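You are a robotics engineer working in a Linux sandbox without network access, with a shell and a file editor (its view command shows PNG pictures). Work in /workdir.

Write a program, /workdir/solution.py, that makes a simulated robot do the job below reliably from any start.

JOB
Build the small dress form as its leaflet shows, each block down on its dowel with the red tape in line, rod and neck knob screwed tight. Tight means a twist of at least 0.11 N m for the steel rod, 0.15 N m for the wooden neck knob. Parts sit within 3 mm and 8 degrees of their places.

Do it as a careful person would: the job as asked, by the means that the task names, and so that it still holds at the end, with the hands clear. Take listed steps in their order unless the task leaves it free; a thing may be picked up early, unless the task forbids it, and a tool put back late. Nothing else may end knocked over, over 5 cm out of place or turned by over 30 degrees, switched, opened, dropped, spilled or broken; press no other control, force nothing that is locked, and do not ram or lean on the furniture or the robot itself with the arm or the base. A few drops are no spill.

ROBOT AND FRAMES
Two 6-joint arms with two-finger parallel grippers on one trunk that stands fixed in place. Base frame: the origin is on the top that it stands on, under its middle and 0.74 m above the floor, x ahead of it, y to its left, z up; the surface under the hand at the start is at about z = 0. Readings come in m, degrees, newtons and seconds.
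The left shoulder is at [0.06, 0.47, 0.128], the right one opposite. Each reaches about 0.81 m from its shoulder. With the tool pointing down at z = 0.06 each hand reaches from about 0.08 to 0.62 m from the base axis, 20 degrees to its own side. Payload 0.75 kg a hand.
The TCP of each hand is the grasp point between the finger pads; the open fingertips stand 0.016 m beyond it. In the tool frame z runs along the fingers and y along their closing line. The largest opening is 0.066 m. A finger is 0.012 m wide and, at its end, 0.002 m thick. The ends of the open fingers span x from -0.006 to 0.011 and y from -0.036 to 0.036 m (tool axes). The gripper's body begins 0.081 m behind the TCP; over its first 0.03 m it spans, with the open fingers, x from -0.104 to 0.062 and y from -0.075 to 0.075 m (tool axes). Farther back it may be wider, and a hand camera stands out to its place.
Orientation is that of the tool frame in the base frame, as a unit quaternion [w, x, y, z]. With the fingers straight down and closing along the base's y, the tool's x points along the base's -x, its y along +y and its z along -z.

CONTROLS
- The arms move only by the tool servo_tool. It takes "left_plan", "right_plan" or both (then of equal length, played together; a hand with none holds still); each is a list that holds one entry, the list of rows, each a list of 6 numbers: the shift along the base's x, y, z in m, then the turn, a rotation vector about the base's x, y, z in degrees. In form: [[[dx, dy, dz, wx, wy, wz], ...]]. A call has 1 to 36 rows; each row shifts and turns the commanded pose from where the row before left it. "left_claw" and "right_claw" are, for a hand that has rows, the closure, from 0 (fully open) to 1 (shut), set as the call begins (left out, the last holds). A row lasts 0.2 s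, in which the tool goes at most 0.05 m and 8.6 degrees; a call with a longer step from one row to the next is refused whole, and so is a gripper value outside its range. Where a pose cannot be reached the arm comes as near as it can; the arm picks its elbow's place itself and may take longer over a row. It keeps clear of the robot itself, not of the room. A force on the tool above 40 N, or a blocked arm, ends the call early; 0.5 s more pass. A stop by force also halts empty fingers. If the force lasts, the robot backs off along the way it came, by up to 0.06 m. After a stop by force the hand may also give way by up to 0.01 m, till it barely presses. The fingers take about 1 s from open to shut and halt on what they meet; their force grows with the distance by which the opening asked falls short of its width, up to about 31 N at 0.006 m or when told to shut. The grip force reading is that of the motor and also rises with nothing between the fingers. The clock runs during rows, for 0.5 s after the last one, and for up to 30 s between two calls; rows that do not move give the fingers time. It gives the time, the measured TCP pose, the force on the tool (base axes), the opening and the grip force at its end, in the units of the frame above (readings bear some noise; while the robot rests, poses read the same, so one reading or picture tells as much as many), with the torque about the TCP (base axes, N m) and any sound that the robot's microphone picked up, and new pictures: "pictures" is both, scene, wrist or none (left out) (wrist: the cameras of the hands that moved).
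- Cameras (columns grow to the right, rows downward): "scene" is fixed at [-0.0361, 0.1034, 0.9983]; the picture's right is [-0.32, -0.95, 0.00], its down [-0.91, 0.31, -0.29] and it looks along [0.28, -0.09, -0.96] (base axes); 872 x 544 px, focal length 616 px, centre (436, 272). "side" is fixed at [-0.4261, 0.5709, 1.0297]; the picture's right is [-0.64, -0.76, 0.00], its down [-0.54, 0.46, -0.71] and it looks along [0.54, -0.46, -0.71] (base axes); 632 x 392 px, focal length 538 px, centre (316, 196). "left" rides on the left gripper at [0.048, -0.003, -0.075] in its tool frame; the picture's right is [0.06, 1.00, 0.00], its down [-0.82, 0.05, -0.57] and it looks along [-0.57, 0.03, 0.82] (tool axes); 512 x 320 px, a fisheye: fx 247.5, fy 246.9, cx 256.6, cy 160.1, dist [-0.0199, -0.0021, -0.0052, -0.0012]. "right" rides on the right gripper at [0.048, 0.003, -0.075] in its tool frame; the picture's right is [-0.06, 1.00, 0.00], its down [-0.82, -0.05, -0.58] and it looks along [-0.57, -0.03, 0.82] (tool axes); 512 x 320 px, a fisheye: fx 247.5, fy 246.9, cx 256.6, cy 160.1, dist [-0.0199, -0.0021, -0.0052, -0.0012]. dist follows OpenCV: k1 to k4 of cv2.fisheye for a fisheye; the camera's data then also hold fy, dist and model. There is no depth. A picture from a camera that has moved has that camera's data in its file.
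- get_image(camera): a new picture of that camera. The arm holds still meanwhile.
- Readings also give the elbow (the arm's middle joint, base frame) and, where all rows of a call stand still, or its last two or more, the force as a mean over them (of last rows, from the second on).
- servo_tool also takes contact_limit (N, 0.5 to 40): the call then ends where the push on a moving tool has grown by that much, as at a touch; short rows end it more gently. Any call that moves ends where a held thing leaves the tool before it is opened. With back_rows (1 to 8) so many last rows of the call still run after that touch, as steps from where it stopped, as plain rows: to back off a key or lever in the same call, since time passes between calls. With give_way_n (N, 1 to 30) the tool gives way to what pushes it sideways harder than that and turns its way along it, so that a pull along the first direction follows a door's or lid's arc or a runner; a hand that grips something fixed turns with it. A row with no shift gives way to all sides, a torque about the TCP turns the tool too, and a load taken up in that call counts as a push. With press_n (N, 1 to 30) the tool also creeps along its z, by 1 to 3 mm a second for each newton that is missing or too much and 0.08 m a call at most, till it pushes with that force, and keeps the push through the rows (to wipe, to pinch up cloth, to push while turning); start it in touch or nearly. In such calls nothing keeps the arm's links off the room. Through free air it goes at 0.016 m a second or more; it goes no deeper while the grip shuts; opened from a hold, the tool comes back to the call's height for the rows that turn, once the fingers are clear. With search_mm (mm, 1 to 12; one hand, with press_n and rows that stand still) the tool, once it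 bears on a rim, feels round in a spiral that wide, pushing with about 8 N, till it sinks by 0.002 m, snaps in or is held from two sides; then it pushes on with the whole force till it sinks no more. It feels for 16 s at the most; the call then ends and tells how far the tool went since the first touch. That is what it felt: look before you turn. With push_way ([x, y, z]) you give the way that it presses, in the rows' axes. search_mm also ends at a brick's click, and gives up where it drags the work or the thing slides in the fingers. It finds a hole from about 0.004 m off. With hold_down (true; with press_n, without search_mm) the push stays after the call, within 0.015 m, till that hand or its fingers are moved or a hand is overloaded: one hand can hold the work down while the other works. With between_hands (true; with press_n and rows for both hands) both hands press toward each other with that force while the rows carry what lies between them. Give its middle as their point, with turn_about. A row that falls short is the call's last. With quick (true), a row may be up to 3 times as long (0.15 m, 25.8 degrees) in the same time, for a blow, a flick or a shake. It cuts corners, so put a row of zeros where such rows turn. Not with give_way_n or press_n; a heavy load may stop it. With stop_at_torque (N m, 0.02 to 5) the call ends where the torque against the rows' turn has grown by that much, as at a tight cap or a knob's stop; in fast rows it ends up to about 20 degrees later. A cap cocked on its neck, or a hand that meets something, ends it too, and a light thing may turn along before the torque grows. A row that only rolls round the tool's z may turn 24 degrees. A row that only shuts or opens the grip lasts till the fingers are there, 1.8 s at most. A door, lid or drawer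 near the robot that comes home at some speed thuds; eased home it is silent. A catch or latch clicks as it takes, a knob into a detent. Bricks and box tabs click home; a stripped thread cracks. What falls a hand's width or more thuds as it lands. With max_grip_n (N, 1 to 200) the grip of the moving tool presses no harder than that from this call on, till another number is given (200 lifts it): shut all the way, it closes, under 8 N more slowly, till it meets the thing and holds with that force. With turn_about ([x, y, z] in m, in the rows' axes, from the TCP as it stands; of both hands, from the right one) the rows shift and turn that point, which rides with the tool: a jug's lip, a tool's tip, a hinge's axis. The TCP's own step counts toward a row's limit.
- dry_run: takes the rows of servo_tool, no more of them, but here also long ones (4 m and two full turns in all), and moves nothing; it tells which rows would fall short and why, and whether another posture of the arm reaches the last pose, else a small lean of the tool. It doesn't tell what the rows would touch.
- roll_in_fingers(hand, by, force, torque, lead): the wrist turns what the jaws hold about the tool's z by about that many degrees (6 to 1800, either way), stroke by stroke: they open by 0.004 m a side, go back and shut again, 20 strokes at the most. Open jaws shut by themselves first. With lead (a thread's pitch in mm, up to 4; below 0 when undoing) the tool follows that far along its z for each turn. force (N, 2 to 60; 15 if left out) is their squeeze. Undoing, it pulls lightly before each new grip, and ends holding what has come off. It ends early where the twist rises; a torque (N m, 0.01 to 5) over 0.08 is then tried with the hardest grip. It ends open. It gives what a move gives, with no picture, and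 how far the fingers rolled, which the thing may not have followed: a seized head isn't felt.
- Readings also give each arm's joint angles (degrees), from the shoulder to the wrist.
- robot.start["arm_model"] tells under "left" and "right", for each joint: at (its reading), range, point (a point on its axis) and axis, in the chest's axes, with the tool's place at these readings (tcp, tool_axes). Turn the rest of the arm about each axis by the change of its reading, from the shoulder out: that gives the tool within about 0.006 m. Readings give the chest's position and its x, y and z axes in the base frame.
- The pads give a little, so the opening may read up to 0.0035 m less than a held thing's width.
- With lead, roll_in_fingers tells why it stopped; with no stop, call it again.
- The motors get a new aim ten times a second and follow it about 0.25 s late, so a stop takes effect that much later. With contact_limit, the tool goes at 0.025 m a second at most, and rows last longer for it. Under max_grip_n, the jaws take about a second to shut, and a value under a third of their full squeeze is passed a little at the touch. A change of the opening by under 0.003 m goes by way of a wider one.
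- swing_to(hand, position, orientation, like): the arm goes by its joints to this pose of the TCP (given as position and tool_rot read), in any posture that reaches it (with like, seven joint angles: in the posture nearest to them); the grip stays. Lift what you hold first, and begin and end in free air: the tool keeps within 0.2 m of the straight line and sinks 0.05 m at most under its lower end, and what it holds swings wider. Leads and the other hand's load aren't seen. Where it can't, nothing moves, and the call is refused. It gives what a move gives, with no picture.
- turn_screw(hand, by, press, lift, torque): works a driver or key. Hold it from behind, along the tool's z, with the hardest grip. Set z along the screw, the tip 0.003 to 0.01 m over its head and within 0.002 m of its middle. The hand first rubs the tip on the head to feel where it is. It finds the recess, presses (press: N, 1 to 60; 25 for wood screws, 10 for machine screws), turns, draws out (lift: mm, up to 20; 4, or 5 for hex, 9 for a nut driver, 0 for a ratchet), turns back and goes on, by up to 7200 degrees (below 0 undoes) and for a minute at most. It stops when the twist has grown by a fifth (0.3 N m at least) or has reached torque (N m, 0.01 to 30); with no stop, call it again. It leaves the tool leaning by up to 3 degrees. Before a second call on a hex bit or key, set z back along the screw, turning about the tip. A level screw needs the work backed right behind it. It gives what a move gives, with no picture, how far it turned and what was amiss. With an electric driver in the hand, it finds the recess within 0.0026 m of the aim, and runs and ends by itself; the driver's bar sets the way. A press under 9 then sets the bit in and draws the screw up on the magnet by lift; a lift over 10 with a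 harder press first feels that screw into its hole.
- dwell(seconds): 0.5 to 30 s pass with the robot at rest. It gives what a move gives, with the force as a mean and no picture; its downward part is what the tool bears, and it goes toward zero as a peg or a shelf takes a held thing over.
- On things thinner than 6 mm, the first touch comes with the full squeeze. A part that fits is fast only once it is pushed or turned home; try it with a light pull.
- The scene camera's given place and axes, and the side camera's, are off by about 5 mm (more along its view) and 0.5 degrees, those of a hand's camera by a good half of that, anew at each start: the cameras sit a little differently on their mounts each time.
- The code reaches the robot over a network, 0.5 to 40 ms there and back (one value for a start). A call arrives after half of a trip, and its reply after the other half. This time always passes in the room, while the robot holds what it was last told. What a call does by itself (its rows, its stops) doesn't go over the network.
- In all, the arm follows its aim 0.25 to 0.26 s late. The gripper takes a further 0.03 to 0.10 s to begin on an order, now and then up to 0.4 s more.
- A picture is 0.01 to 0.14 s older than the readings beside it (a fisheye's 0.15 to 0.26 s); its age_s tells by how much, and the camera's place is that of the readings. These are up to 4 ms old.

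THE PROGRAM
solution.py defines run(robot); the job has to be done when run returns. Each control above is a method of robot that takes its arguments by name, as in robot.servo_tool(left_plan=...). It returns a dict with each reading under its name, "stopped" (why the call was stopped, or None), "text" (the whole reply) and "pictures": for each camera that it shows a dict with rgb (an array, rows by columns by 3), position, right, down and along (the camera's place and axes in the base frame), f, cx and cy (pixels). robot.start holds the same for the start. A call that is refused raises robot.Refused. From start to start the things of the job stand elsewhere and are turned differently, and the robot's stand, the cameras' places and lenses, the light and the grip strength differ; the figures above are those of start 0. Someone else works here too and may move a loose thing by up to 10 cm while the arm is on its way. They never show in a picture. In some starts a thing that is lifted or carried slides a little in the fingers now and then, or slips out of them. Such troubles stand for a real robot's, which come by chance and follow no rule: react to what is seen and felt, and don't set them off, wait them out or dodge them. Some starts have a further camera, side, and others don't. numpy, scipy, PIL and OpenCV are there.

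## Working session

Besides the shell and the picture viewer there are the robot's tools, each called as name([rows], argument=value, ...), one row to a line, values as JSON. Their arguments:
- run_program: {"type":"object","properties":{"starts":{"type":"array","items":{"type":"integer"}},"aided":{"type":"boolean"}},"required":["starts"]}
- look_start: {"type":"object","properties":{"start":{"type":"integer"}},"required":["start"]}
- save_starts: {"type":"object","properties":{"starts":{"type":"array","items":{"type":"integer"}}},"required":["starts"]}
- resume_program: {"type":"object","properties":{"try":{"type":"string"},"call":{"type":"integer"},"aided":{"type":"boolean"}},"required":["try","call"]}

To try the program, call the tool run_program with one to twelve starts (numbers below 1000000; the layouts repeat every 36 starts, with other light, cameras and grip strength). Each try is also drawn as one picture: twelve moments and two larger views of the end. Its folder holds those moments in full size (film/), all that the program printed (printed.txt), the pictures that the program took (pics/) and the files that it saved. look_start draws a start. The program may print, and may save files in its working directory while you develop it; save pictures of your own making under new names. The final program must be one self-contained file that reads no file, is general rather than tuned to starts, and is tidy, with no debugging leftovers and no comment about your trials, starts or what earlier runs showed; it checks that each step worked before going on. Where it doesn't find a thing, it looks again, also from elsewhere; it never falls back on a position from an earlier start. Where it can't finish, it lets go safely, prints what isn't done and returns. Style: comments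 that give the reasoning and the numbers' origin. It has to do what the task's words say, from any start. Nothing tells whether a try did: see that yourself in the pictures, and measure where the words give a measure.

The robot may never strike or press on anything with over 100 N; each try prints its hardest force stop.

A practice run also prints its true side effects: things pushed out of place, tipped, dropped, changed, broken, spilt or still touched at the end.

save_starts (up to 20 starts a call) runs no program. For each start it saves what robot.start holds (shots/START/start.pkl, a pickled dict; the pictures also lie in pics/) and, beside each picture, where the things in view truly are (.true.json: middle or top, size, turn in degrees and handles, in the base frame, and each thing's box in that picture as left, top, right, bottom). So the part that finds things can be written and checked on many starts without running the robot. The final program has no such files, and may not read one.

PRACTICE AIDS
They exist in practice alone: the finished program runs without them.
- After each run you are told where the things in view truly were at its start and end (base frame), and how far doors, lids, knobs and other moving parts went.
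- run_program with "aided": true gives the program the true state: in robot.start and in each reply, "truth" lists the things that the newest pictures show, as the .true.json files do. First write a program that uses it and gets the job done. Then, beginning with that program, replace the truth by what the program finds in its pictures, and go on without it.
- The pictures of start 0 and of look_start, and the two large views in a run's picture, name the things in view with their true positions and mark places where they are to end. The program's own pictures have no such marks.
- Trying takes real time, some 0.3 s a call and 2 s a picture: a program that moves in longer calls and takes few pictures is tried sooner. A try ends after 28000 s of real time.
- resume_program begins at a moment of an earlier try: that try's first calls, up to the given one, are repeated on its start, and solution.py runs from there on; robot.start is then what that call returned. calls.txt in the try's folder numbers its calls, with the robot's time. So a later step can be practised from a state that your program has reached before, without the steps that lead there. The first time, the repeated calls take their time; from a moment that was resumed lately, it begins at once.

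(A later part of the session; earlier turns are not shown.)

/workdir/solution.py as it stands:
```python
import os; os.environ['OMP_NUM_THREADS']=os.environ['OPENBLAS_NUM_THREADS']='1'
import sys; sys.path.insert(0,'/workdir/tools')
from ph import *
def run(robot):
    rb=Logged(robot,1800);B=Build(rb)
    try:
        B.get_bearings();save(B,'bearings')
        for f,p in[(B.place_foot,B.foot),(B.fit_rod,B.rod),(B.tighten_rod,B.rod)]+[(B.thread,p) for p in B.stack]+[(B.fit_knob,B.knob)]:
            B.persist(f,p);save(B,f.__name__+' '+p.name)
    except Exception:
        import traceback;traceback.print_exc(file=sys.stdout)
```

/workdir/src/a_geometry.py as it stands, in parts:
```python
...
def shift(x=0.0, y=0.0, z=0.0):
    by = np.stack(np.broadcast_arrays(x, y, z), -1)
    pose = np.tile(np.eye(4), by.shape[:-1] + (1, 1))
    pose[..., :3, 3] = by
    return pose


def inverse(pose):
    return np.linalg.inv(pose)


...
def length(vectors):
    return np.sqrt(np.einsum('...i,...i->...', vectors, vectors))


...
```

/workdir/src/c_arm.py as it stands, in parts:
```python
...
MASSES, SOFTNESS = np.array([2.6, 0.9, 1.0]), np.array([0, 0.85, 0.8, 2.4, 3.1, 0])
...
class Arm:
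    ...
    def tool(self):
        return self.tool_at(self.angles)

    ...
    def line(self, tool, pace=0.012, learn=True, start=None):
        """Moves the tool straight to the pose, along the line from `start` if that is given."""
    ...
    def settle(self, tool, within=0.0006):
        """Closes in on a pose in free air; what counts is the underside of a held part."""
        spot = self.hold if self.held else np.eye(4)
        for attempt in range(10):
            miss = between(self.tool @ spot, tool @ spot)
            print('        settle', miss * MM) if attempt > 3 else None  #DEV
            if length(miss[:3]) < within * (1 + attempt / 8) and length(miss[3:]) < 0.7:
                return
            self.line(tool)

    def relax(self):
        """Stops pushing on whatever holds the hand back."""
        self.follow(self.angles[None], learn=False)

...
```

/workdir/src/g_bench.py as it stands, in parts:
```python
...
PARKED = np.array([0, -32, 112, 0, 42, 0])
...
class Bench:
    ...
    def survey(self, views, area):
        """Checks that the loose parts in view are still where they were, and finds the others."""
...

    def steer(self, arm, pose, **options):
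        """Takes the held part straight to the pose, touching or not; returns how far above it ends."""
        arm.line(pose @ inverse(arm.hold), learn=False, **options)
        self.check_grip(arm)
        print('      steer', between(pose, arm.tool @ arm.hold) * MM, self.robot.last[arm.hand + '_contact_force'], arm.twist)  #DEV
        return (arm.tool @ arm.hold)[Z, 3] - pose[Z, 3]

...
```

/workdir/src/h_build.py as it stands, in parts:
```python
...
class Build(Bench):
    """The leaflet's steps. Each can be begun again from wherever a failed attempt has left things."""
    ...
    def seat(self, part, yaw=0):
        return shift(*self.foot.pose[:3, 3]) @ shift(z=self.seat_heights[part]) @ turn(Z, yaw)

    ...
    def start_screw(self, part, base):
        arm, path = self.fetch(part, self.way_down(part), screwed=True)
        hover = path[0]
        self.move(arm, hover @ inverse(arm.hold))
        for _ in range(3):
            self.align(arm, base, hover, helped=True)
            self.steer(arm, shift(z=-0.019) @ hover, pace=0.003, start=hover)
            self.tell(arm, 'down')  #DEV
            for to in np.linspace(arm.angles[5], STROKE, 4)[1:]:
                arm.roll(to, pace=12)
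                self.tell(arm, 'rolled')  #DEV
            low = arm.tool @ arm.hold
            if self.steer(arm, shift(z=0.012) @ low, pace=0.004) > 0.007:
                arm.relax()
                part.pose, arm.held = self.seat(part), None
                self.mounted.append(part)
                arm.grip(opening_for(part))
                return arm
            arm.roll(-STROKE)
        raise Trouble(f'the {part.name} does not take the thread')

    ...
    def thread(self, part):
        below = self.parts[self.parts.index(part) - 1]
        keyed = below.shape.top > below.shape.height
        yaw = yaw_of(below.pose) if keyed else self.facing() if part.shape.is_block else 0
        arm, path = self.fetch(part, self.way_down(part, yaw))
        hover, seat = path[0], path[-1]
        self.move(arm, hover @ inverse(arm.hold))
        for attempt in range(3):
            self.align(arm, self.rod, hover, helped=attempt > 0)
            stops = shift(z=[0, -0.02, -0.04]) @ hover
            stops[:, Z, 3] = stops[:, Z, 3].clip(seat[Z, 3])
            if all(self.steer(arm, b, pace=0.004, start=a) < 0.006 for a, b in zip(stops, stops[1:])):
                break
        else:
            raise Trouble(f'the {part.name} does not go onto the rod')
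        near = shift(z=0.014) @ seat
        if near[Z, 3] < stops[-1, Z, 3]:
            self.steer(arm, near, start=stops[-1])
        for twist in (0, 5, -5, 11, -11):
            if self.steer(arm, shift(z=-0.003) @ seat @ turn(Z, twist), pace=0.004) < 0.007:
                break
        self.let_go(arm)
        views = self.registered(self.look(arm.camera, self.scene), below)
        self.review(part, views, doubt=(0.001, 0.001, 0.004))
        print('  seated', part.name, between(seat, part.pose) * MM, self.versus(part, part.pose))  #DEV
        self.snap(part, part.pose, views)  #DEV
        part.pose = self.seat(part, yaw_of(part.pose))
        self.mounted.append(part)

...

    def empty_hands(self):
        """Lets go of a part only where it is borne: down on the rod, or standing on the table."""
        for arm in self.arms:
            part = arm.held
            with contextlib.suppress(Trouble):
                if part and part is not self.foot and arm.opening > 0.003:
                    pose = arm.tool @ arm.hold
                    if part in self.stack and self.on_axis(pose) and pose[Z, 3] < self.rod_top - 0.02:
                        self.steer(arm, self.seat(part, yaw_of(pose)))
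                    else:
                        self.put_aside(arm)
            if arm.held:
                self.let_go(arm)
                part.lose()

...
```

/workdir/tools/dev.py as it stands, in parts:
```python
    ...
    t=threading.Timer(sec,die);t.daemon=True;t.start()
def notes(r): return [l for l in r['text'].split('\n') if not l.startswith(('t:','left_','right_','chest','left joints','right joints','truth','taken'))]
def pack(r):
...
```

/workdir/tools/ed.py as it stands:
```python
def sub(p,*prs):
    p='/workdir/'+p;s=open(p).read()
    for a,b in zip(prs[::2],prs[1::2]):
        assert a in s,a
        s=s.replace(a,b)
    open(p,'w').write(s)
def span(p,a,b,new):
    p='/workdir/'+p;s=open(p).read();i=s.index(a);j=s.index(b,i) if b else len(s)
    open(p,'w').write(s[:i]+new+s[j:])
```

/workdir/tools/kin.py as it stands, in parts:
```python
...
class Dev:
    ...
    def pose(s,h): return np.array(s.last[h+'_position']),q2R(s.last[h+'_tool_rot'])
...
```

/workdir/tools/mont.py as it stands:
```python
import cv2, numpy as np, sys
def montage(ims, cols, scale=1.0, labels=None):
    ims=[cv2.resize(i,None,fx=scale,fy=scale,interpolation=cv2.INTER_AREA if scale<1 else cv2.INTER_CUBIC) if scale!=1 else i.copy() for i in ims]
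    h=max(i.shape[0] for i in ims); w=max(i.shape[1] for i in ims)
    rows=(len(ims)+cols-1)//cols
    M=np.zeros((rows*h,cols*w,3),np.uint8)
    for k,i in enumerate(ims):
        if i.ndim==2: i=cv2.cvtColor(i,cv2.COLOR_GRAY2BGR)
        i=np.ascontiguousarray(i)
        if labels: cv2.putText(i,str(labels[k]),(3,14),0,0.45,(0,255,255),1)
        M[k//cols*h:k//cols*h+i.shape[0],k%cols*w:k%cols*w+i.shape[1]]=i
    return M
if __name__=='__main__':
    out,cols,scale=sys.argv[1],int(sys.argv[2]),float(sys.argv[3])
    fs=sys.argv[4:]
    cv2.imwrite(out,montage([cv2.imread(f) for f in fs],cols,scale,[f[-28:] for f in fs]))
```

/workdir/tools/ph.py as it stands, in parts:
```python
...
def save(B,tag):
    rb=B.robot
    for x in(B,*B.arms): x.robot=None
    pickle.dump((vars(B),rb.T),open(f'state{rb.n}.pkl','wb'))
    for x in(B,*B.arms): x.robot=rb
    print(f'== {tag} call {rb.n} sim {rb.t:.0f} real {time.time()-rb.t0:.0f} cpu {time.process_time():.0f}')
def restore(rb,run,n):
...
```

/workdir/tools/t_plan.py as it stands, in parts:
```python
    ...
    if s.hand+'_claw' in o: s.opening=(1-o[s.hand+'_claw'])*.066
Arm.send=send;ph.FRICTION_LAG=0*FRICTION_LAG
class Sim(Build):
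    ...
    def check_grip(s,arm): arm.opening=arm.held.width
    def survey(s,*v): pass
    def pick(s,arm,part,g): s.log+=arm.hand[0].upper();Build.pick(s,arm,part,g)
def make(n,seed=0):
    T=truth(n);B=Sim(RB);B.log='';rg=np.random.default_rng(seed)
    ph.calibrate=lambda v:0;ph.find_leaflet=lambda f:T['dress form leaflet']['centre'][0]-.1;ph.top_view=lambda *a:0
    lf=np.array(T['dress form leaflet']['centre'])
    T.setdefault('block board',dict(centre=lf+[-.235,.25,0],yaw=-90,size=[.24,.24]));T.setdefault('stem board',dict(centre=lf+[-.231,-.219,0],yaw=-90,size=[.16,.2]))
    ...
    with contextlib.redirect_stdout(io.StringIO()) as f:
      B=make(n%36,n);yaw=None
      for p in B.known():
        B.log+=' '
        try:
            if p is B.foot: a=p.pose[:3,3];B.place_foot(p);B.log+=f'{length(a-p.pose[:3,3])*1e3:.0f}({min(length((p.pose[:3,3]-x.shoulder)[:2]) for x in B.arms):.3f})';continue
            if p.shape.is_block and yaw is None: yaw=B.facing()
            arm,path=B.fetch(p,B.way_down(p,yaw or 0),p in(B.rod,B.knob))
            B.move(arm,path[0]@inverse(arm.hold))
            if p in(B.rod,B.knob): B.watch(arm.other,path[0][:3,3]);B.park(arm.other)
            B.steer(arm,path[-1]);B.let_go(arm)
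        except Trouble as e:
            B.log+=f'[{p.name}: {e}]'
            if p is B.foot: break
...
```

```bash
cd /workdir/tools; cat > t_x.py <<'EOF'
from ed import *
sub('src/g_bench.py','def steer(self, arm, pose, **options):','def steer(self, arm, pose, pace=0.012, start=None):',
"arm.line(pose @ inverse(arm.hold), learn=False, **options)","arm.line(pose @ inverse(arm.hold), pace, False, None if start is None else start @ inverse(arm.hold))")
sub('src/c_arm.py',"if length(miss[:3]) < within * (1 + attempt / 8)","if length(miss[:3] * (1, 1, 0.5)) < within * (1 + attempt / 6)")
span('tools/t_plan.py',"      B=make(n%36,n);yaw=None",None,'''      B=make(n%36,n)
      for f,p in B.steps():
        B.log+=' '
        if p.pose is None: p.pose=B.seat(p);continue
        try: f(p)
        except Trouble as e:
            B.log+=f'[{f.__name__} {p.name}: {e}]'
            if p is B.foot: break
            p.pose=B.seat(p,0)
            for a in B.arms: a.held=None;a.motors=PARKED*1.
    print(n,B.log,f'{time.time()-t0:.0f}s',sum(a.rows for a in B.arms),flush=True)
''')
sub('tools/t_plan.py',"Arm.send=send;","Arm.send=send;ph.SOFTNESS=0*SOFTNESS;","    def survey(s,*v): pass","""    def survey(s,*v): pass
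    def registered(s,*v): return []
    def steer(s,arm,pose,*a,**k):
        up=pose[2,3]-(arm.tool@arm.hold)[2,3]
        if up>.011 and arm.held in(s.rod,s.knob): return up
        return Build.steer(s,arm,pose,*a,**k)""")
sub('src/h_build.py',"    def empty_hands(self):","""    def steps(self):
        return ([(self.place_foot, self.foot), (self.fit_rod, self.rod), (self.tighten_rod, self.rod)]
                + [(self.thread, part) for part in self.stack] + [(self.fit_knob, self.knob)])

    def empty_hands(self):""")
EOF
python t_x.py; sed -i 's/for f,p in\[(B.place_foot.*/for f,p in B.steps():/' ../solution.py; (timeout 280 python t_plan.py 8 9 3 1 & timeout 280 python t_plan.py 0 2 4 5; wait)
```

```text
8   R  R L LL L LL L R R 18s 2747
0  R R  R LL LL L L L R R 21s 2866
9   R  R RR L R L L R R 20s 2769
2   RL  R LL LL LL L L R RL 30s 3146
3  R RL  R LL LL L L L R RL 33s 3237
4   RL  R LL LL L LL L R RL 34s 3312
1  R R  R L LR LL L L R R 16s 2940
5  R R[fit_rod rod: there is no free path for the arm]  R LL LL LL L LL R R 21s 2641
```

run_program(starts=[8,9,3], aided=true)

```text
start 8: the program ran to its end; ended at 672 s after 372 calls; force stops 1, the hardest at 42 N; side effects: none; picture: runs/019_start8/film.png
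truly, at the start (base frame, m): dress form foot middle [0.192, -0.075, 0.017], turned -122.0 degrees; turned wooden riser middle [0.337, -0.227, 0.028], turned 89.0 degrees; hip block middle [0.314, 0.142, 0.035], turned -87.0 degrees; high hip block middle [0.175, 0.347, 0.028], turned 149.0 degrees; waist block middle [0.135, 0.236, 0.034], turned -16.0 degrees; bust block middle [0.346, 0.344, 0.034], turned -89.0 degrees; shoulder block middle [0.164, 0.079, 0.028], turned -168.0 degrees; neck piece middle [0.213, -0.33, 0.021], turned 107.0 degrees; steel rod middle [0.31, -0.315, 0.149], turned 90.0 degrees; wooden neck knob middle [0.074, -0.242, 0.015], turned -2.0 degrees; dress form leaflet middle [0.483, -0.041, 0.133], turned -91.0 degrees; block board middle [0.231, 0.207, 0.006], turned -93.0 degrees; stem board middle [0.24, -0.265, 0.012], turned -90.0 degrees; green t-shirt middle [0.483, 0.304, 0.029], its own corners (two of the hem, then the upper outer ends) [[0.502, 0.352, 0.002], [0.497, 0.286, 0.001], [0.503, 0.218, 0.001], [0.445, 0.369, 0.001]], the middle of its top edge [0.468, 0.249, 0.022], 20% lying open; orange t-shirt middle [0.494, -0.393, 0.029], its own corners (two of the hem, then the upper outer ends) [[0.474, -0.441, 0.002], [0.479, -0.376, 0.001], [0.473, -0.308, 0.001], [0.531, -0.459, 0.001]], the middle of its top edge [0.508, -0.339, 0.022], 20% lying open
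truly, at the end (base frame, m): dress form foot middle [0.115, -0.164, 0.025], turned 32.0 degrees; turned wooden riser middle [0.338, -0.228, 0.028], turned 89.0 degrees; hip block middle [0.314, 0.142, 0.035], turned -87.0 degrees; high hip block middle [0.175, 0.347, 0.028], turned 149.0 degrees; waist block middle [0.135, 0.236, 0.034], turned -16.0 degrees; bust block middle [0.346, 0.344, 0.034], turned -89.0 degrees; shoulder block middle [0.164, 0.079, 0.028], turned -168.0 degrees; neck piece middle [0.214, -0.331, 0.021], turned 107.0 degrees; steel rod middle [0.103, -0.15, 0.172], turned 157.0 degrees; wooden neck knob middle [0.074, -0.242, 0.015], turned -2.0 degrees; orange t-shirt middle [0.494, -0.393, 0.029], its own corners (two of the hem, then the upper outer ends) [[0.474, -0.441, 0.002], [0.479, -0.376, 0.001], [0.473, -0.308, 0.001], [0.531, -0.459, 0.001]], the middle of its top edge [0.508, -0.339, 0.022], 20% lying open; green t-shirt middle [0.483, 0.304, 0.029], its own corners (two of the hem, then the upper outer ends) [[0.502, 0.352, 0.002], [0.497, 0.286, 0.001], [0.503, 0.218, 0.001], [0.445, 0.369, 0.001]], the middle of its top edge [0.468, 0.249, 0.022], 20% lying open; purple shorts middle [0.314, 0.584, 0.022], its own corners (two of the hem, then the upper outer ends) [[0.291, 0.528, 0.002], [0.297, 0.637, 0.001], [0.32, 0.631, 0.015], [0.342, 0.624, 0.001]], the middle of its top edge [0.299, 0.67, 0.024], 29% lying open

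start 9: the program ran to its end; ended at 697 s after 417 calls; force stops 1, the hardest at 40 N; side effects: none; picture: runs/019_start9/film.png
truly, at the start (base frame, m): dress form foot middle [0.172, -0.137, 0.017], turned -90.0 degrees; turned wooden riser middle [0.269, -0.402, 0.028], turned -35.0 degrees; hip block middle [0.324, 0.06, 0.035], turned -84.0 degrees; high hip block middle [0.096, 0.114, 0.028], turned 136.0 degrees; waist block middle [0.326, -0.065, 0.022], turned -92.0 degrees; bust block middle [0.33, 0.197, 0.039], turned -81.0 degrees; shoulder block middle [0.214, 0.145, 0.031], turned -77.0 degrees; neck piece middle [0.055, -0.223, 0.009], turned 175.0 degrees; steel rod middle [0.326, -0.393, 0.149], turned 89.0 degrees; wooden neck knob middle [0.313, -0.144, 0.015], turned 125.0 degrees; block board middle [0.238, 0.119, 0.006], turned -90.0 degrees; dress form leaflet middle [0.475, -0.145, 0.133], turned -90.0 degrees; stem board middle [0.257, -0.341, 0.012], turned -91.0 degrees; green t-shirt middle [0.483, 0.204, 0.029], its own corners (two of the hem, then the upper outer ends) [[0.503, 0.252, 0.002], [0.497, 0.186, 0.001], [0.503, 0.118, 0.001], [0.445, 0.269, 0.001]], the middle of its top edge [0.468, 0.149, 0.022], 20% lying open; thread stand base middle [0.375, -0.145, 0.638], turned -90.0 degrees; orange t-shirt middle [0.494, -0.493, 0.029], its own corners (two of the hem, then the upper outer ends) [[0.474, -0.541, 0.002], [0.479, -0.476, 0.001], [0.473, -0.408, 0.001], [0.531, -0.559, 0.001]], the middle of its top edge [0.508, -0.439, 0.022], 20% lying open
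truly, at the end (base frame, m): dress form foot middle [0.306, -0.217, 0.024], turned 110.0 degrees; turned wooden riser middle [0.268, -0.404, 0.028], turned -36.0 degrees; hip block middle [0.324, 0.06, 0.035], turned -84.0 degrees; high hip block middle [0.096, 0.114, 0.028], turned 136.0 degrees; waist block middle [0.326, -0.065, 0.022], turned -92.0 degrees; bust block middle [0.33, 0.197, 0.039], turned -81.0 degrees; shoulder block middle [0.214, 0.145, 0.031], turned -77.0 degrees; neck piece middle [0.055, -0.223, 0.009], turned 175.0 degrees; steel rod middle [0.307, -0.201, 0.171], turned 126.0 degrees; wooden neck knob middle [0.314, -0.14, 0.015], turned 127.0 degrees; folded blue t-shirt middle [0.455, -0.465, 0.63], turned -91.0 degrees; folded yellow t-shirt middle [0.445, -0.47, 0.651], turned -89.0 degrees; orange t-shirt middle [0.494, -0.493, 0.029], its own corners (two of the hem, then the upper outer ends) [[0.474, -0.541, 0.002], [0.479, -0.476, 0.001], [0.473, -0.408, 0.001], [0.531, -0.559, 0.001]], the middle of its top edge [0.508, -0.439, 0.022], 20% lying open; purple shorts middle [0.314, 0.484, 0.022], its own corners (two of the hem, then the upper outer ends) [[0.291, 0.428, 0.002], [0.297, 0.537, 0.001], [0.32, 0.531, 0.015], [0.342, 0.524, 0.001]], the middle of its top edge [0.299, 0.57, 0.024], 29% lying open; folded brown shorts middle [0.432, 0.181, 0.627], turned -91.0 degrees; folded teal shorts middle [0.435, 0.179, 0.643], turned -89.0 degrees

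start 3: the program ran to its end; ended at 673 s after 377 calls; force stops 0; side effects: none; picture: runs/019_start3/film.png
truly, at the start (base frame, m): dress form foot middle [0.254, 0.004, 0.017], turned 164.0 degrees; turned wooden riser middle [0.158, -0.114, 0.016], turned -77.0 degrees; hip block middle [0.302, 0.164, 0.035], turned 12.0 degrees; high hip block middle [0.206, 0.308, 0.032], turned -178.0 degrees; waist block middle [0.095, 0.271, 0.029], turned -5.0 degrees; bust block middle [0.322, 0.319, 0.039], turned -94.0 degrees; shoulder block middle [0.152, 0.179, 0.031], turned 176.0 degrees; neck piece middle [0.083, -0.278, 0.009], turned 140.0 degrees; steel rod middle [0.31, -0.265, 0.149], turned 90.0 degrees; wooden neck knob middle [0.119, -0.185, 0.015], turned -133.0 degrees; green t-shirt middle [0.483, 0.354, 0.029], its own corners (two of the hem, then the upper outer ends) [[0.503, 0.402, 0.002], [0.497, 0.336, 0.001], [0.503, 0.268, 0.001], [0.445, 0.419, 0.001]], the middle of its top edge [0.468, 0.299, 0.022], 20% lying open; dress form leaflet middle [0.478, 0.016, 0.133], turned -92.0 degrees; block board middle [0.239, 0.256, 0.006], turned -90.0 degrees; stem board middle [0.24, -0.215, 0.012], turned -90.0 degrees; thread stand base middle [0.375, 0.005, 0.638], turned -90.0 degrees; purple shorts middle [0.315, 0.634, 0.022], its own corners (two of the hem, then the upper outer ends) [[0.292, 0.578, 0.002], [0.297, 0.687, 0.001], [0.32, 0.681, 0.015], [0.342, 0.673, 0.001]], the middle of its top edge [0.299, 0.72, 0.024], 29% lying open
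truly, at the end (base frame, m): dress form foot middle [0.284, -0.131, 0.023], turned -97.0 degrees; turned wooden riser middle [0.158, -0.114, 0.016], turned -77.0 degrees; hip block middle [0.302, 0.164, 0.035], turned 12.0 degrees; high hip block middle [0.206, 0.308, 0.032], turned -178.0 degrees; waist block middle [0.095, 0.271, 0.029], turned -5.0 degrees; bust block middle [0.322, 0.319, 0.039], turned -94.0 degrees; shoulder block middle [0.152, 0.179, 0.031], turned 176.0 degrees; neck piece middle [0.081, -0.278, 0.009], turned 141.0 degrees; steel rod middle [0.289, -0.118, 0.169], turned -132.0 degrees; wooden neck knob middle [0.114, -0.184, 0.015], turned -135.0 degrees; folded blue t-shirt middle [0.455, -0.316, 0.63], turned -91.0 degrees; folded yellow t-shirt middle [0.445, -0.32, 0.651], turned -89.0 degrees; orange t-shirt middle [0.493, -0.344, 0.029], its own corners (two of the hem, then the upper outer ends) [[0.473, -0.392, 0.002], [0.479, -0.326, 0.001], [0.473, -0.258, 0.001], [0.531, -0.409, 0.001]], the middle of its top edge [0.508, -0.289, 0.022], 20% lying open; green t-shirt middle [0.483, 0.354, 0.029], its own corners (two of the hem, then the upper outer ends) [[0.503, 0.402, 0.002], [0.497, 0.336, 0.001], [0.503, 0.268, 0.001], [0.445, 0.419, 0.001]], the middle of its top edge [0.468, 0.299, 0.022], 20% lying open; purple shorts middle [0.315, 0.634, 0.022], its own corners (two of the hem, then the upper outer ends) [[0.292, 0.578, 0.002], [0.297, 0.687, 0.001], [0.32, 0.681, 0.015], [0.342, 0.673, 0.001]], the middle of its top edge [0.299, 0.72, 0.024], 29% lying open
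```

```bash
cd /workdir; grep -v "refit\|register\|settle" runs/019_start9/out.txt | cut -c1-220 | head -48; grep -v "refit\|register\|settle\|swing" runs/019_start3/out.txt | cut -c1-220 | head -34 | tail -27
```

```text
== bearings call 80 sim 144 real 202 cpu 23
  foot [ 172.  -136.9   -0.2] [ 172.  -136.9   -0.2] [617.1 351.5] [0. 0.] 0.055
== place_foot foot call 86 sim 180 real 232 cpu 23
  fetch rod right 0.0 [ 325.9 -392.2   12.4] None
    gripped rod 0.009 0.01 [-0.2  0.9 -0.1  0.2 -0.  -0.1]
      hold rod [0.63, 0.19, 0.19, 0.19, 0.16] [-0.8  0.9 -1.3 -0.2  0.1  0. ] vs truth [-0.2  0.2  0.2] yaw -0 tilt 0/0
      steer [ 0.3  3.5  5.   0.7 -0.1  0.2] [0.4, 1.2, 6.0] 0.02
      down [ -0.5  -0.3 250.3] q6 -154.0 [0.4, 1.2, 6.0] [-0.21, 0.0, 0.02] 0.009 true [0. 0.] z 0.03 yaw -46.0 tilt 0 rod -46.0 foot -90.0 0
      rolled [ -0.5  -0.1 249.9] q6 -50.0 [0.2, 3.3, 5.3] [-0.15, 0.01, 0.05] 0.009 true [0. 0.] z 0.029 yaw -151.0 tilt 0 rod -151.0 foot -90.0 0
      rolled [ -0.3  -0.5 249.4] q6 55.0 [0.1, 4.3, 1.1] [-0.03, -0.12, 0.05] 0.009 true [0. 0.] z 0.029 yaw 103.0 tilt 0 rod 103.0 foot -90.0 0
      rolled [ -0.5  -0.7 249.1] q6 160.0 [-0.8, 1.3, 2.6] [-0.04, -0.1, 0.08] 0.0092 true [0. 0.] z 0.029 yaw -3.0 tilt 0 rod -3.0 foot -90.0 0
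      steer [-2.9 -8.7 -9.2 -1.8  0.6 -0.1] [-0.9, -3.7, -18.1] 0.01
      hold rod [0.58, 0.13, 0.25, 0.12, 0.19] [ -0.6   0.1 -10.    0.6  -0.4   0. ] vs truth [0.  0.3 5.1] yaw -0 tilt 1/1
      hold rod [0.62, 0.23, 0.33, 0.14, 0.24] [-2.4  0.6 -1.1 -0.3  0.2  0. ] vs truth [-4.8  1.9 16.6] yaw -0 tilt 0/1
      hold rod [0.64, 0.27, 0.27, 0.15, 0.23] [ 3.3 -0.1 -0.1  0.1  0.1 -0. ] vs truth [ 3.2 -1.7 14.9] yaw -0 tilt 0/1
      hold rod [0.43, 0.14, 0.26, 0.1, 0.22] [-0.6 -0.   0.2  0.1  0.2 -0. ] vs truth [-1.4 -2.8 14.9] yaw -0 tilt 0/0
      steer [ 1.6  1.6 -0.2 -0.  -0.1  0.1] [0.4, 4.9, -14.4] 0.0
      down [  0.6   1.8 256.2] q6 -154.0 [0.4, 4.9, -14.4] [-0.03, 0.04, 0.0] 0.0092 true [0. 1.] z 0.035 yaw -49.0 tilt 0 rod -49.0 foot -160.0 0
      rolled [  0.3   1.4 254.7] q6 -50.0 [2.0, 4.0, -14.6] [0.0, 0.03, 0.04] 0.0092 true [0. 0.] z 0.034 yaw -154.0 tilt 0 rod -154.0 foot 101.0 0
      rolled [ -0.3   1.1 254. ] q6 56.0 [0.5, 2.9, -14.7] [-0.01, -0.05, 0.01] 0.0092 true [0. 0.] z 0.033 yaw 101.0 tilt 0 rod 101.0 foot 0.0 0
      rolled [ -0.5   0.5 253.6] q6 160.0 [1.7, 2.3, -16.3] [-0.01, 0.0, 0.03] 0.0092 true [0. 1.] z 0.032 yaw -3.0 tilt 0 rod -3.0 foot -101.0 0
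      steer [-0.3 -2.9 -1.2 -0.3 -0.  -0.2] [-0.9, -1.4, -18.0] 0.05
      hold rod [0.46, 0.16, 0.27, 0.11, 0.17] [ 4.2 -1.8 -1.3 -0.4  0.3  0. ] vs truth [ 4.4 -1.  15.6] yaw -0 tilt 0/0
      hold rod [0.57, 0.13, 0.25, 0.08, 0.21] [-2.7  2.8  1.4 -0.  -0.1  0. ] vs truth [-3.7  3.1 14.8] yaw -0 tilt 0/0
      hold rod [0.45, 0.17, 0.26, 0.11, 0.2] [-1.6 -0.4  3.6  0.6 -0.5  0. ] vs truth [-1.9 -1.8 16.8] yaw -0 tilt 1/0
      steer [ 0.7  2.9 -0.4 -0.  -0.1  0. ] [0.9, 3.2, -14.5] 0.0
      down [  1.    3.  252.2] q6 -154.0 [0.9, 3.2, -14.5] [-0.06, -0.02, 0.0] 0.0092 true [1. 1.] z 0.031 yaw -50.0 tilt 0 rod -50.0 foot -172.0 0
      rolled [  0.6   2.3 250.8] q6 -50.0 [0.6, 1.7, -14.3] [0.05, -0.03, 0.06] 0.0092 true [1. 0.] z 0.029 yaw -154.0 tilt 0 rod -154.0 foot 96.0 0
      rolled [  0.4   1.7 250.4] q6 55.0 [0.1, 1.8, -14.8] [0.05, 0.03, 0.03] 0.0092 true [0. 0.] z 0.028 yaw 101.0 tilt 0 rod 101.0 foot 49.0 0
      rolled [  0.7   2.4 250.5] q6 160.0 [1.9, 2.6, -14.1] [-0.07, -0.1, 0.02] 0.0092 true [ 0. -1.] z 0.028 yaw -2.0 tilt 0 rod -2.0 foot 10.0 0
      steer [-0.6 -0.9  2.3  0.1 -0.  -0.1] [-1.3, -3.9, -18.5] 0.0
rod, attempt 1: the rod does not take the thread
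      hold rod [0.57, 0.16, 0.22, 0.11, 0.14] [-2.5 -6.9 -2.1 -1.5  0.  -0. ] vs truth [125.6 -85.9   4.9] yaw -0 tilt 1/1
   [242] servo_tool: stopped in row 4 (right hand): the force on the tool passed its limit at 40 N (the readings are from after the stop); the commanded pose is now the measured one ['stops so far: 1, the hardest at 40 N
   [243] servo_tool: None ['stops so far: 1, the hardest at 40 N']
   [244] servo_tool: None ['stops so far: 1, the hardest at 40 N']
   [245] servo_tool: None ['stops so far: 1, the hardest at 40 N']
   [246] servo_tool: None ['stops so far: 1, the hardest at 40 N']
   [247] servo_tool: None ['stops so far: 1, the hardest at 40 N']
   [248] dwell: None ['stops so far: 1, the hardest at 40 N']
   [250] servo_tool: None ['stops so far: 1, the hardest at 40 N']
   [251] servo_tool: None ['stops so far: 1, the hardest at 40 N']
   [252] dwell: None ['stops so far: 1, the hardest at 40 N']
   [254] servo_tool: None ['stops so far: 1, the hardest at 40 N']
   [255] dwell: None ['stops so far: 1, the hardest at 40 N']
   [257] servo_tool: None ['stops so far: 1, the hardest at 40 N']
   [258] dwell: None ['stops so far: 1, the hardest at 40 N']
   [260] servo_tool: None ['stops so far: 1, the hardest at 40 N']
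    gripped rod 0.0093 0.01 [-0.1  0.3  0.7  0.2 -0.2  0.2]
      hold rod [0.61, 0.2, 0.21, 0.28, 0.2] [-0.8 -1.2 -1.8 -0.4  0.4  0. ] vs truth [-0.5 -0.2 -0.1] yaw -0 tilt 0/1
      steer [-0.5  0.9  4.7  0.3 -0.1 -0.1] [1.2, 3.4, 4.3] -0.02
      down [ -1.6  -0.6 249.8] q6 -141.0 [1.2, 3.4, 4.3] [-0.21, 0.01, -0.02] 0.0093 true [0. 0.] z 0.03 yaw -60.0 tilt 0 rod -60.0 foot 169.0 0
      rolled [ -1.5   0.4 249.7] q6 -41.0 [1.8, 4.6, -0.6] [-0.14, 0.1, 0.03] 0.0093 true [ 0. -1.] z 0.029 yaw -160.0 tilt 0 rod -160.0 foot 169.0 0
      rolled [  0.3  -0.6 249.4] q6 59.0 [1.9, 3.4, -1.5] [-0.11, -0.15, 0.09] 0.0092 true [ 0. -1.] z 0.029 yaw 100.0 tilt 0 rod 100.0 foot 169.0 0
      rolled [ -0.8  -1.5 249.2] q6 160.0 [1.3, 1.5, -1.3] [-0.09, 0.04, 0.06] 0.0092 true [0. 0.] z 0.029 yaw 0.0 tilt 0 rod 0.0 foot 169.0 0
      steer [-3.2 -8.3 -9.7 -1.7  0.7 -0.2] [-0.7, -5.7, -17.7] 0.04
      hold rod [0.55, 0.16, 0.24, 0.19, 0.22] [-0.6  0.4 -3.1  0.5 -0.2  0. ] vs truth [ 0.2  1.3 11.8] yaw -0 tilt 0/0
      steer [ 0.5  4.4  4.6  0.4 -0.1  0.1] [-0.9, 4.4, -3.8] -0.03
      down [  0.6   4.2 252.8] q6 -141.0 [-0.9, 4.4, -3.8] [-0.18, -0.01, -0.03] 0.0092 true [0. 0.] z 0.029 yaw -51.0 tilt 0 rod -51.0 foot 106.0 0
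      rolled [  1.2   4.8 252.7] q6 -42.0 [1.7, 2.3, -10.4] [0.0, 0.14, 0.09] 0.0092 true [0. 0.] z 0.028 yaw -151.0 tilt 0 rod -151.0 foot 104.0 0
      rolled [  2.6   3.  252.4] q6 60.0 [0.8, 1.0, -11.0] [0.03, -0.11, 0.06] 0.0092 true [-1. -1.] z 0.028 yaw 109.0 tilt 0 rod 109.0 foot 104.0 0
      rolled [  1.5   2.9 252.3] q6 160.0 [0.3, 2.4, -9.9] [-0.09, 0.03, 0.06] 0.0092 true [0. 0.] z 0.028 yaw 10.0 tilt 0 rod 10.0 foot 92.0 0
      steer [ 0.5  0.8 -0.3 -0.2  0.1 -0.2] [-2.6, -5.5, -18.6] -0.02
      hold rod [0.51, 0.26, 0.26, 0.32, 0.18] [-3.1 -1.5 -1.   0.1  0.3 -0. ] vs truth [-1.2  1.4 12.5] yaw -0 tilt 0/0
      steer [ 3.7  5.3  7.9  1.  -0.6 -0. ] [2.0, 5.5, -3.1] 0.02
      down [  3.6   4.4 257.1] q6 -142.0 [2.0, 5.5, -3.1] [-0.23, 0.01, 0.02] 0.0092 true [0. 0.] z 0.028 yaw -51.0 tilt 0 rod -51.0 foot 24.0 0
      rolled [  3.3   3.6 257.4] q6 -41.0 [0.9, 5.1, -5.6] [-0.1, 0.16, 0.07] 0.0092 true [ 0. -2.] z 0.028 yaw -152.0 tilt 1 rod -152.0 foot 23.0 0
      rolled [  3.8   1.7 257.3] q6 59.0 [0.5, -1.4, -10.2] [0.05, -0.12, 0.06] 0.0092 true [-2. -1.] z 0.028 yaw 108.0 tilt 1 rod 108.0 foot 23.0 1
      rolled [  2.7   1.7 257.4] q6 160.0 [0.6, -1.8, -9.4] [-0.12, 0.04, 0.03] 0.0092 true [0. 2.] z 0.027 yaw 9.0 tilt 1 rod 9.0 foot 17.0 1
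      steer [-1.3 -1.3  3.   0.2  0.  -0.2] [-2.3, -5.8, -18.8] 0.02
rod, attempt 1: the rod does not take the thread
   [202] servo_tool: stopped in row 19 (right hand): the arm was blocked; the commanded pose is now the measured one ['stops so far: 1', 'stopped in row 19 (right hand): the arm was blocked; the commanded pose is now the
   [203] servo_tool: None ['stops so far: 1']
   [204] servo_tool: None ['stops so far: 1']
   [205] servo_tool: None ['stops so far: 1']
```

View /workdir/runs/019_start9/film.png

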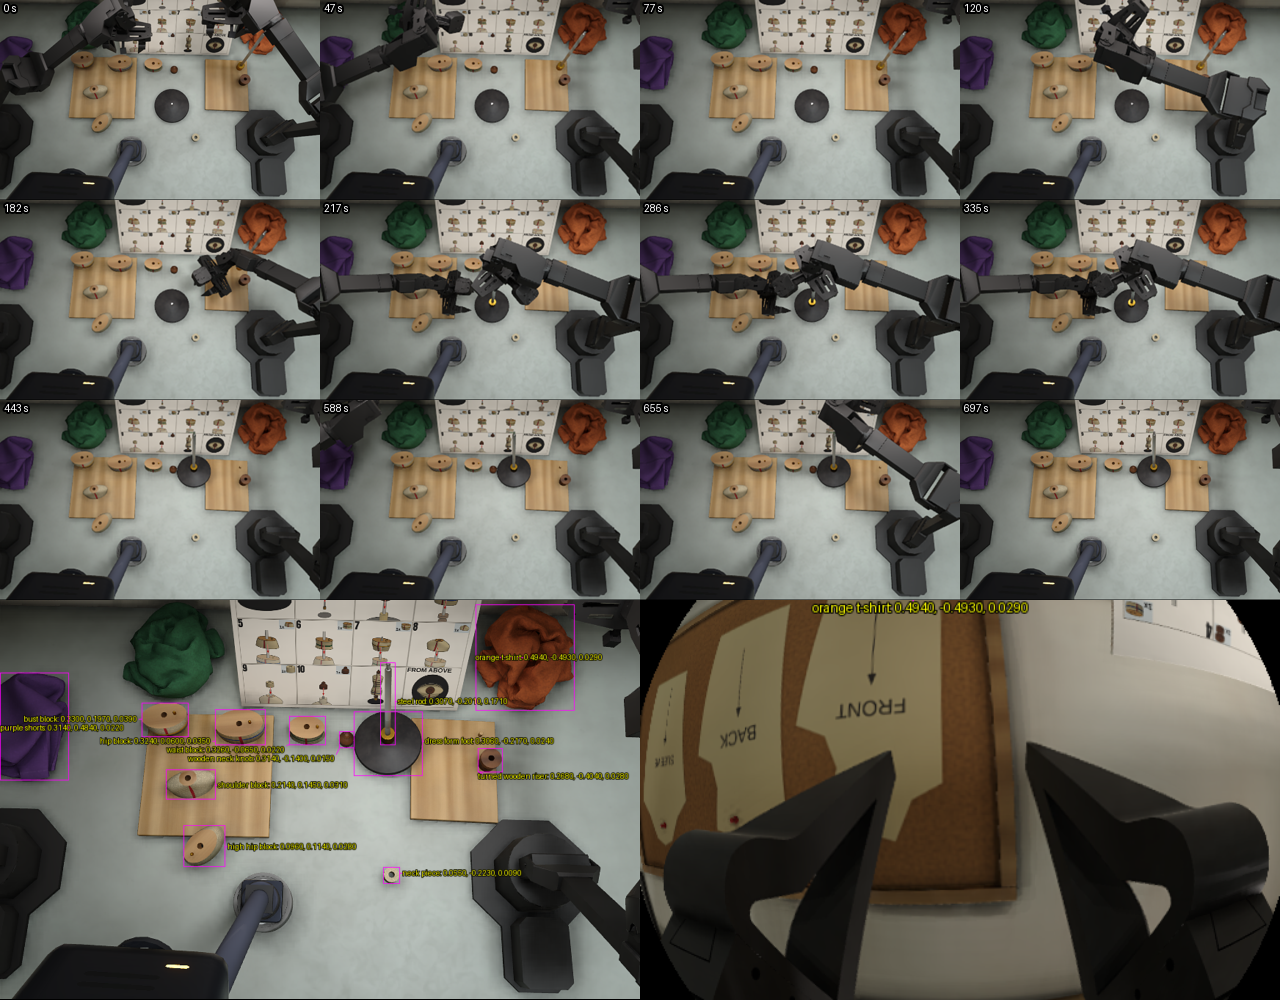

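```bash
cd /workdir; for d in runs/01[5-9]_*; do echo $d $(stat -c %y $d/solution.py $d/calls.pkl $d/film.png | cut -c12-19) $(tail -1 $d/calls.txt | cut -c1-40) $(grep "== bear" $d/out.txt); done; cat runs/019_start9/printed.txt | head; grep -c get_image runs/019_start9/calls.txt; ps aux --sort=-%cpu | head -5
```

```text
runs/015_start26 00:20:25 00:23:20 00:00:00 80 144.9 s servo_tool
runs/015_start28 00:19:53 00:22:48 00:00:00 80 144.7 s servo_tool
runs/015_start29 00:20:24 00:23:30 00:00:00 80 147.1 s servo_tool
runs/015_start35 00:19:55 00:22:47 00:00:00 80 145.0 s servo_tool
runs/015_start4 00:19:55 00:22:53 00:00:00 80 145.6 s servo_tool
runs/015_start5 00:20:26 00:23:27 00:00:00 80 143.8 s servo_tool
runs/015_start6 00:20:23 00:23:21 00:00:00 80 144.8 s servo_tool
runs/015_start8 00:19:53 00:22:54 00:00:00 80 146.9 s servo_tool
runs/016_start1 00:54:29 00:59:18 00:00:00 92 186.0 s servo_tool == bearings call 80 sim 145 real 242 cpu 24
runs/017_start1 01:00:40 01:13:30 00:00:00 339 500.8 s get_image == bearings call 80 sim 145 real 263 cpu 33
runs/017_start8 01:00:35 01:07:41 00:00:00 133 257.2 s get_image == bearings call 80 sim 147 real 270 cpu 38
runs/017_start9 01:00:41 01:09:59 00:00:00 199 360.4 s servo_tool == bearings call 80 sim 146 real 255 cpu 28
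runs/018_start3 01:23:00 01:32:33 00:00:00 238 390.7 s servo_tool == bearings call 80 sim 144 real 226 cpu 30
runs/018_start8 01:22:59 01:31:42 00:00:00 205 358.3 s servo_tool == bearings call 80 sim 147 real 222 cpu 26
runs/018_start9 01:23:00 01:30:54 00:00:00 193 329.6 s servo_tool == bearings call 80 sim 144 real 211 cpu 21
runs/019_start3 01:38:18 01:53:48 00:00:00 377 672.5 s get_image == bearings call 80 sim 144 real 217 cpu 34
runs/019_start8 01:38:19 01:53:32 00:00:00 372 671.5 s get_image == bearings call 80 sim 146 real 208 cpu 28
runs/019_start9 01:38:19 01:54:19 00:00:00 417 696.8 s get_image == bearings call 80 sim 144 real 202 cpu 23
131
USER       PID %CPU %MEM    VSZ   RSS TTY      STAT START   TIME COMMAND
agent     4361  5.4  0.0   5732  2992 ?        S    01:55   0:00 bash /dev/fd/3
root      1499  0.2  0.0      0     0 ?        I    Dec22   0:24 [kdamond.0]
root         1  0.2  0.3  65716 13424 ?        S<Ll Dec22   1:38 /process_api --firecracker-init --addr 0.0.0.0:2024 --max-ws-buffer-size 32768 --block-local-connections --log-vsock-port 5002 --control-vsock-port 5001 --listen-vsock-port 2024 --tcp-readiness-only --auth-required
```

```bash
cd /workdir/tools; cat > t_x.py <<'EOF'
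from ed import *
sub('src/h_build.py',"""            low = arm.tool @ arm.hold
            if self.steer(arm, shift(z=0.012) @ low, pace=0.004) > 0.007:
                arm.relax()
""","""            low = arm.tool @ arm.hold
            if self.steer(arm, shift(z=0.01) @ low, pace=0.004) < -0.005:
                self.steer(arm, low, pace=0.004)
                arm.relax()
""","for attempt in range(3):\n            try:","for attempt in range(2):\n            try:")
sub('tools/dev.py',"'truth','taken'","'truth','taken','stops so far'")
sub('tools/ph.py',"cpu {time.process_time():.0f}'","cpu {time.process_time():.0f} rss {__import__(\"resource\").getrusage(0).ru_maxrss>>10}'")
sub('tools/t_plan.py',"up>.011","up>.009","return up","return -up")
EOF
python t_x.py; timeout 100 python t_plan.py 9
```

```text
9   R  R RR L R L L R R 25s 2771
```

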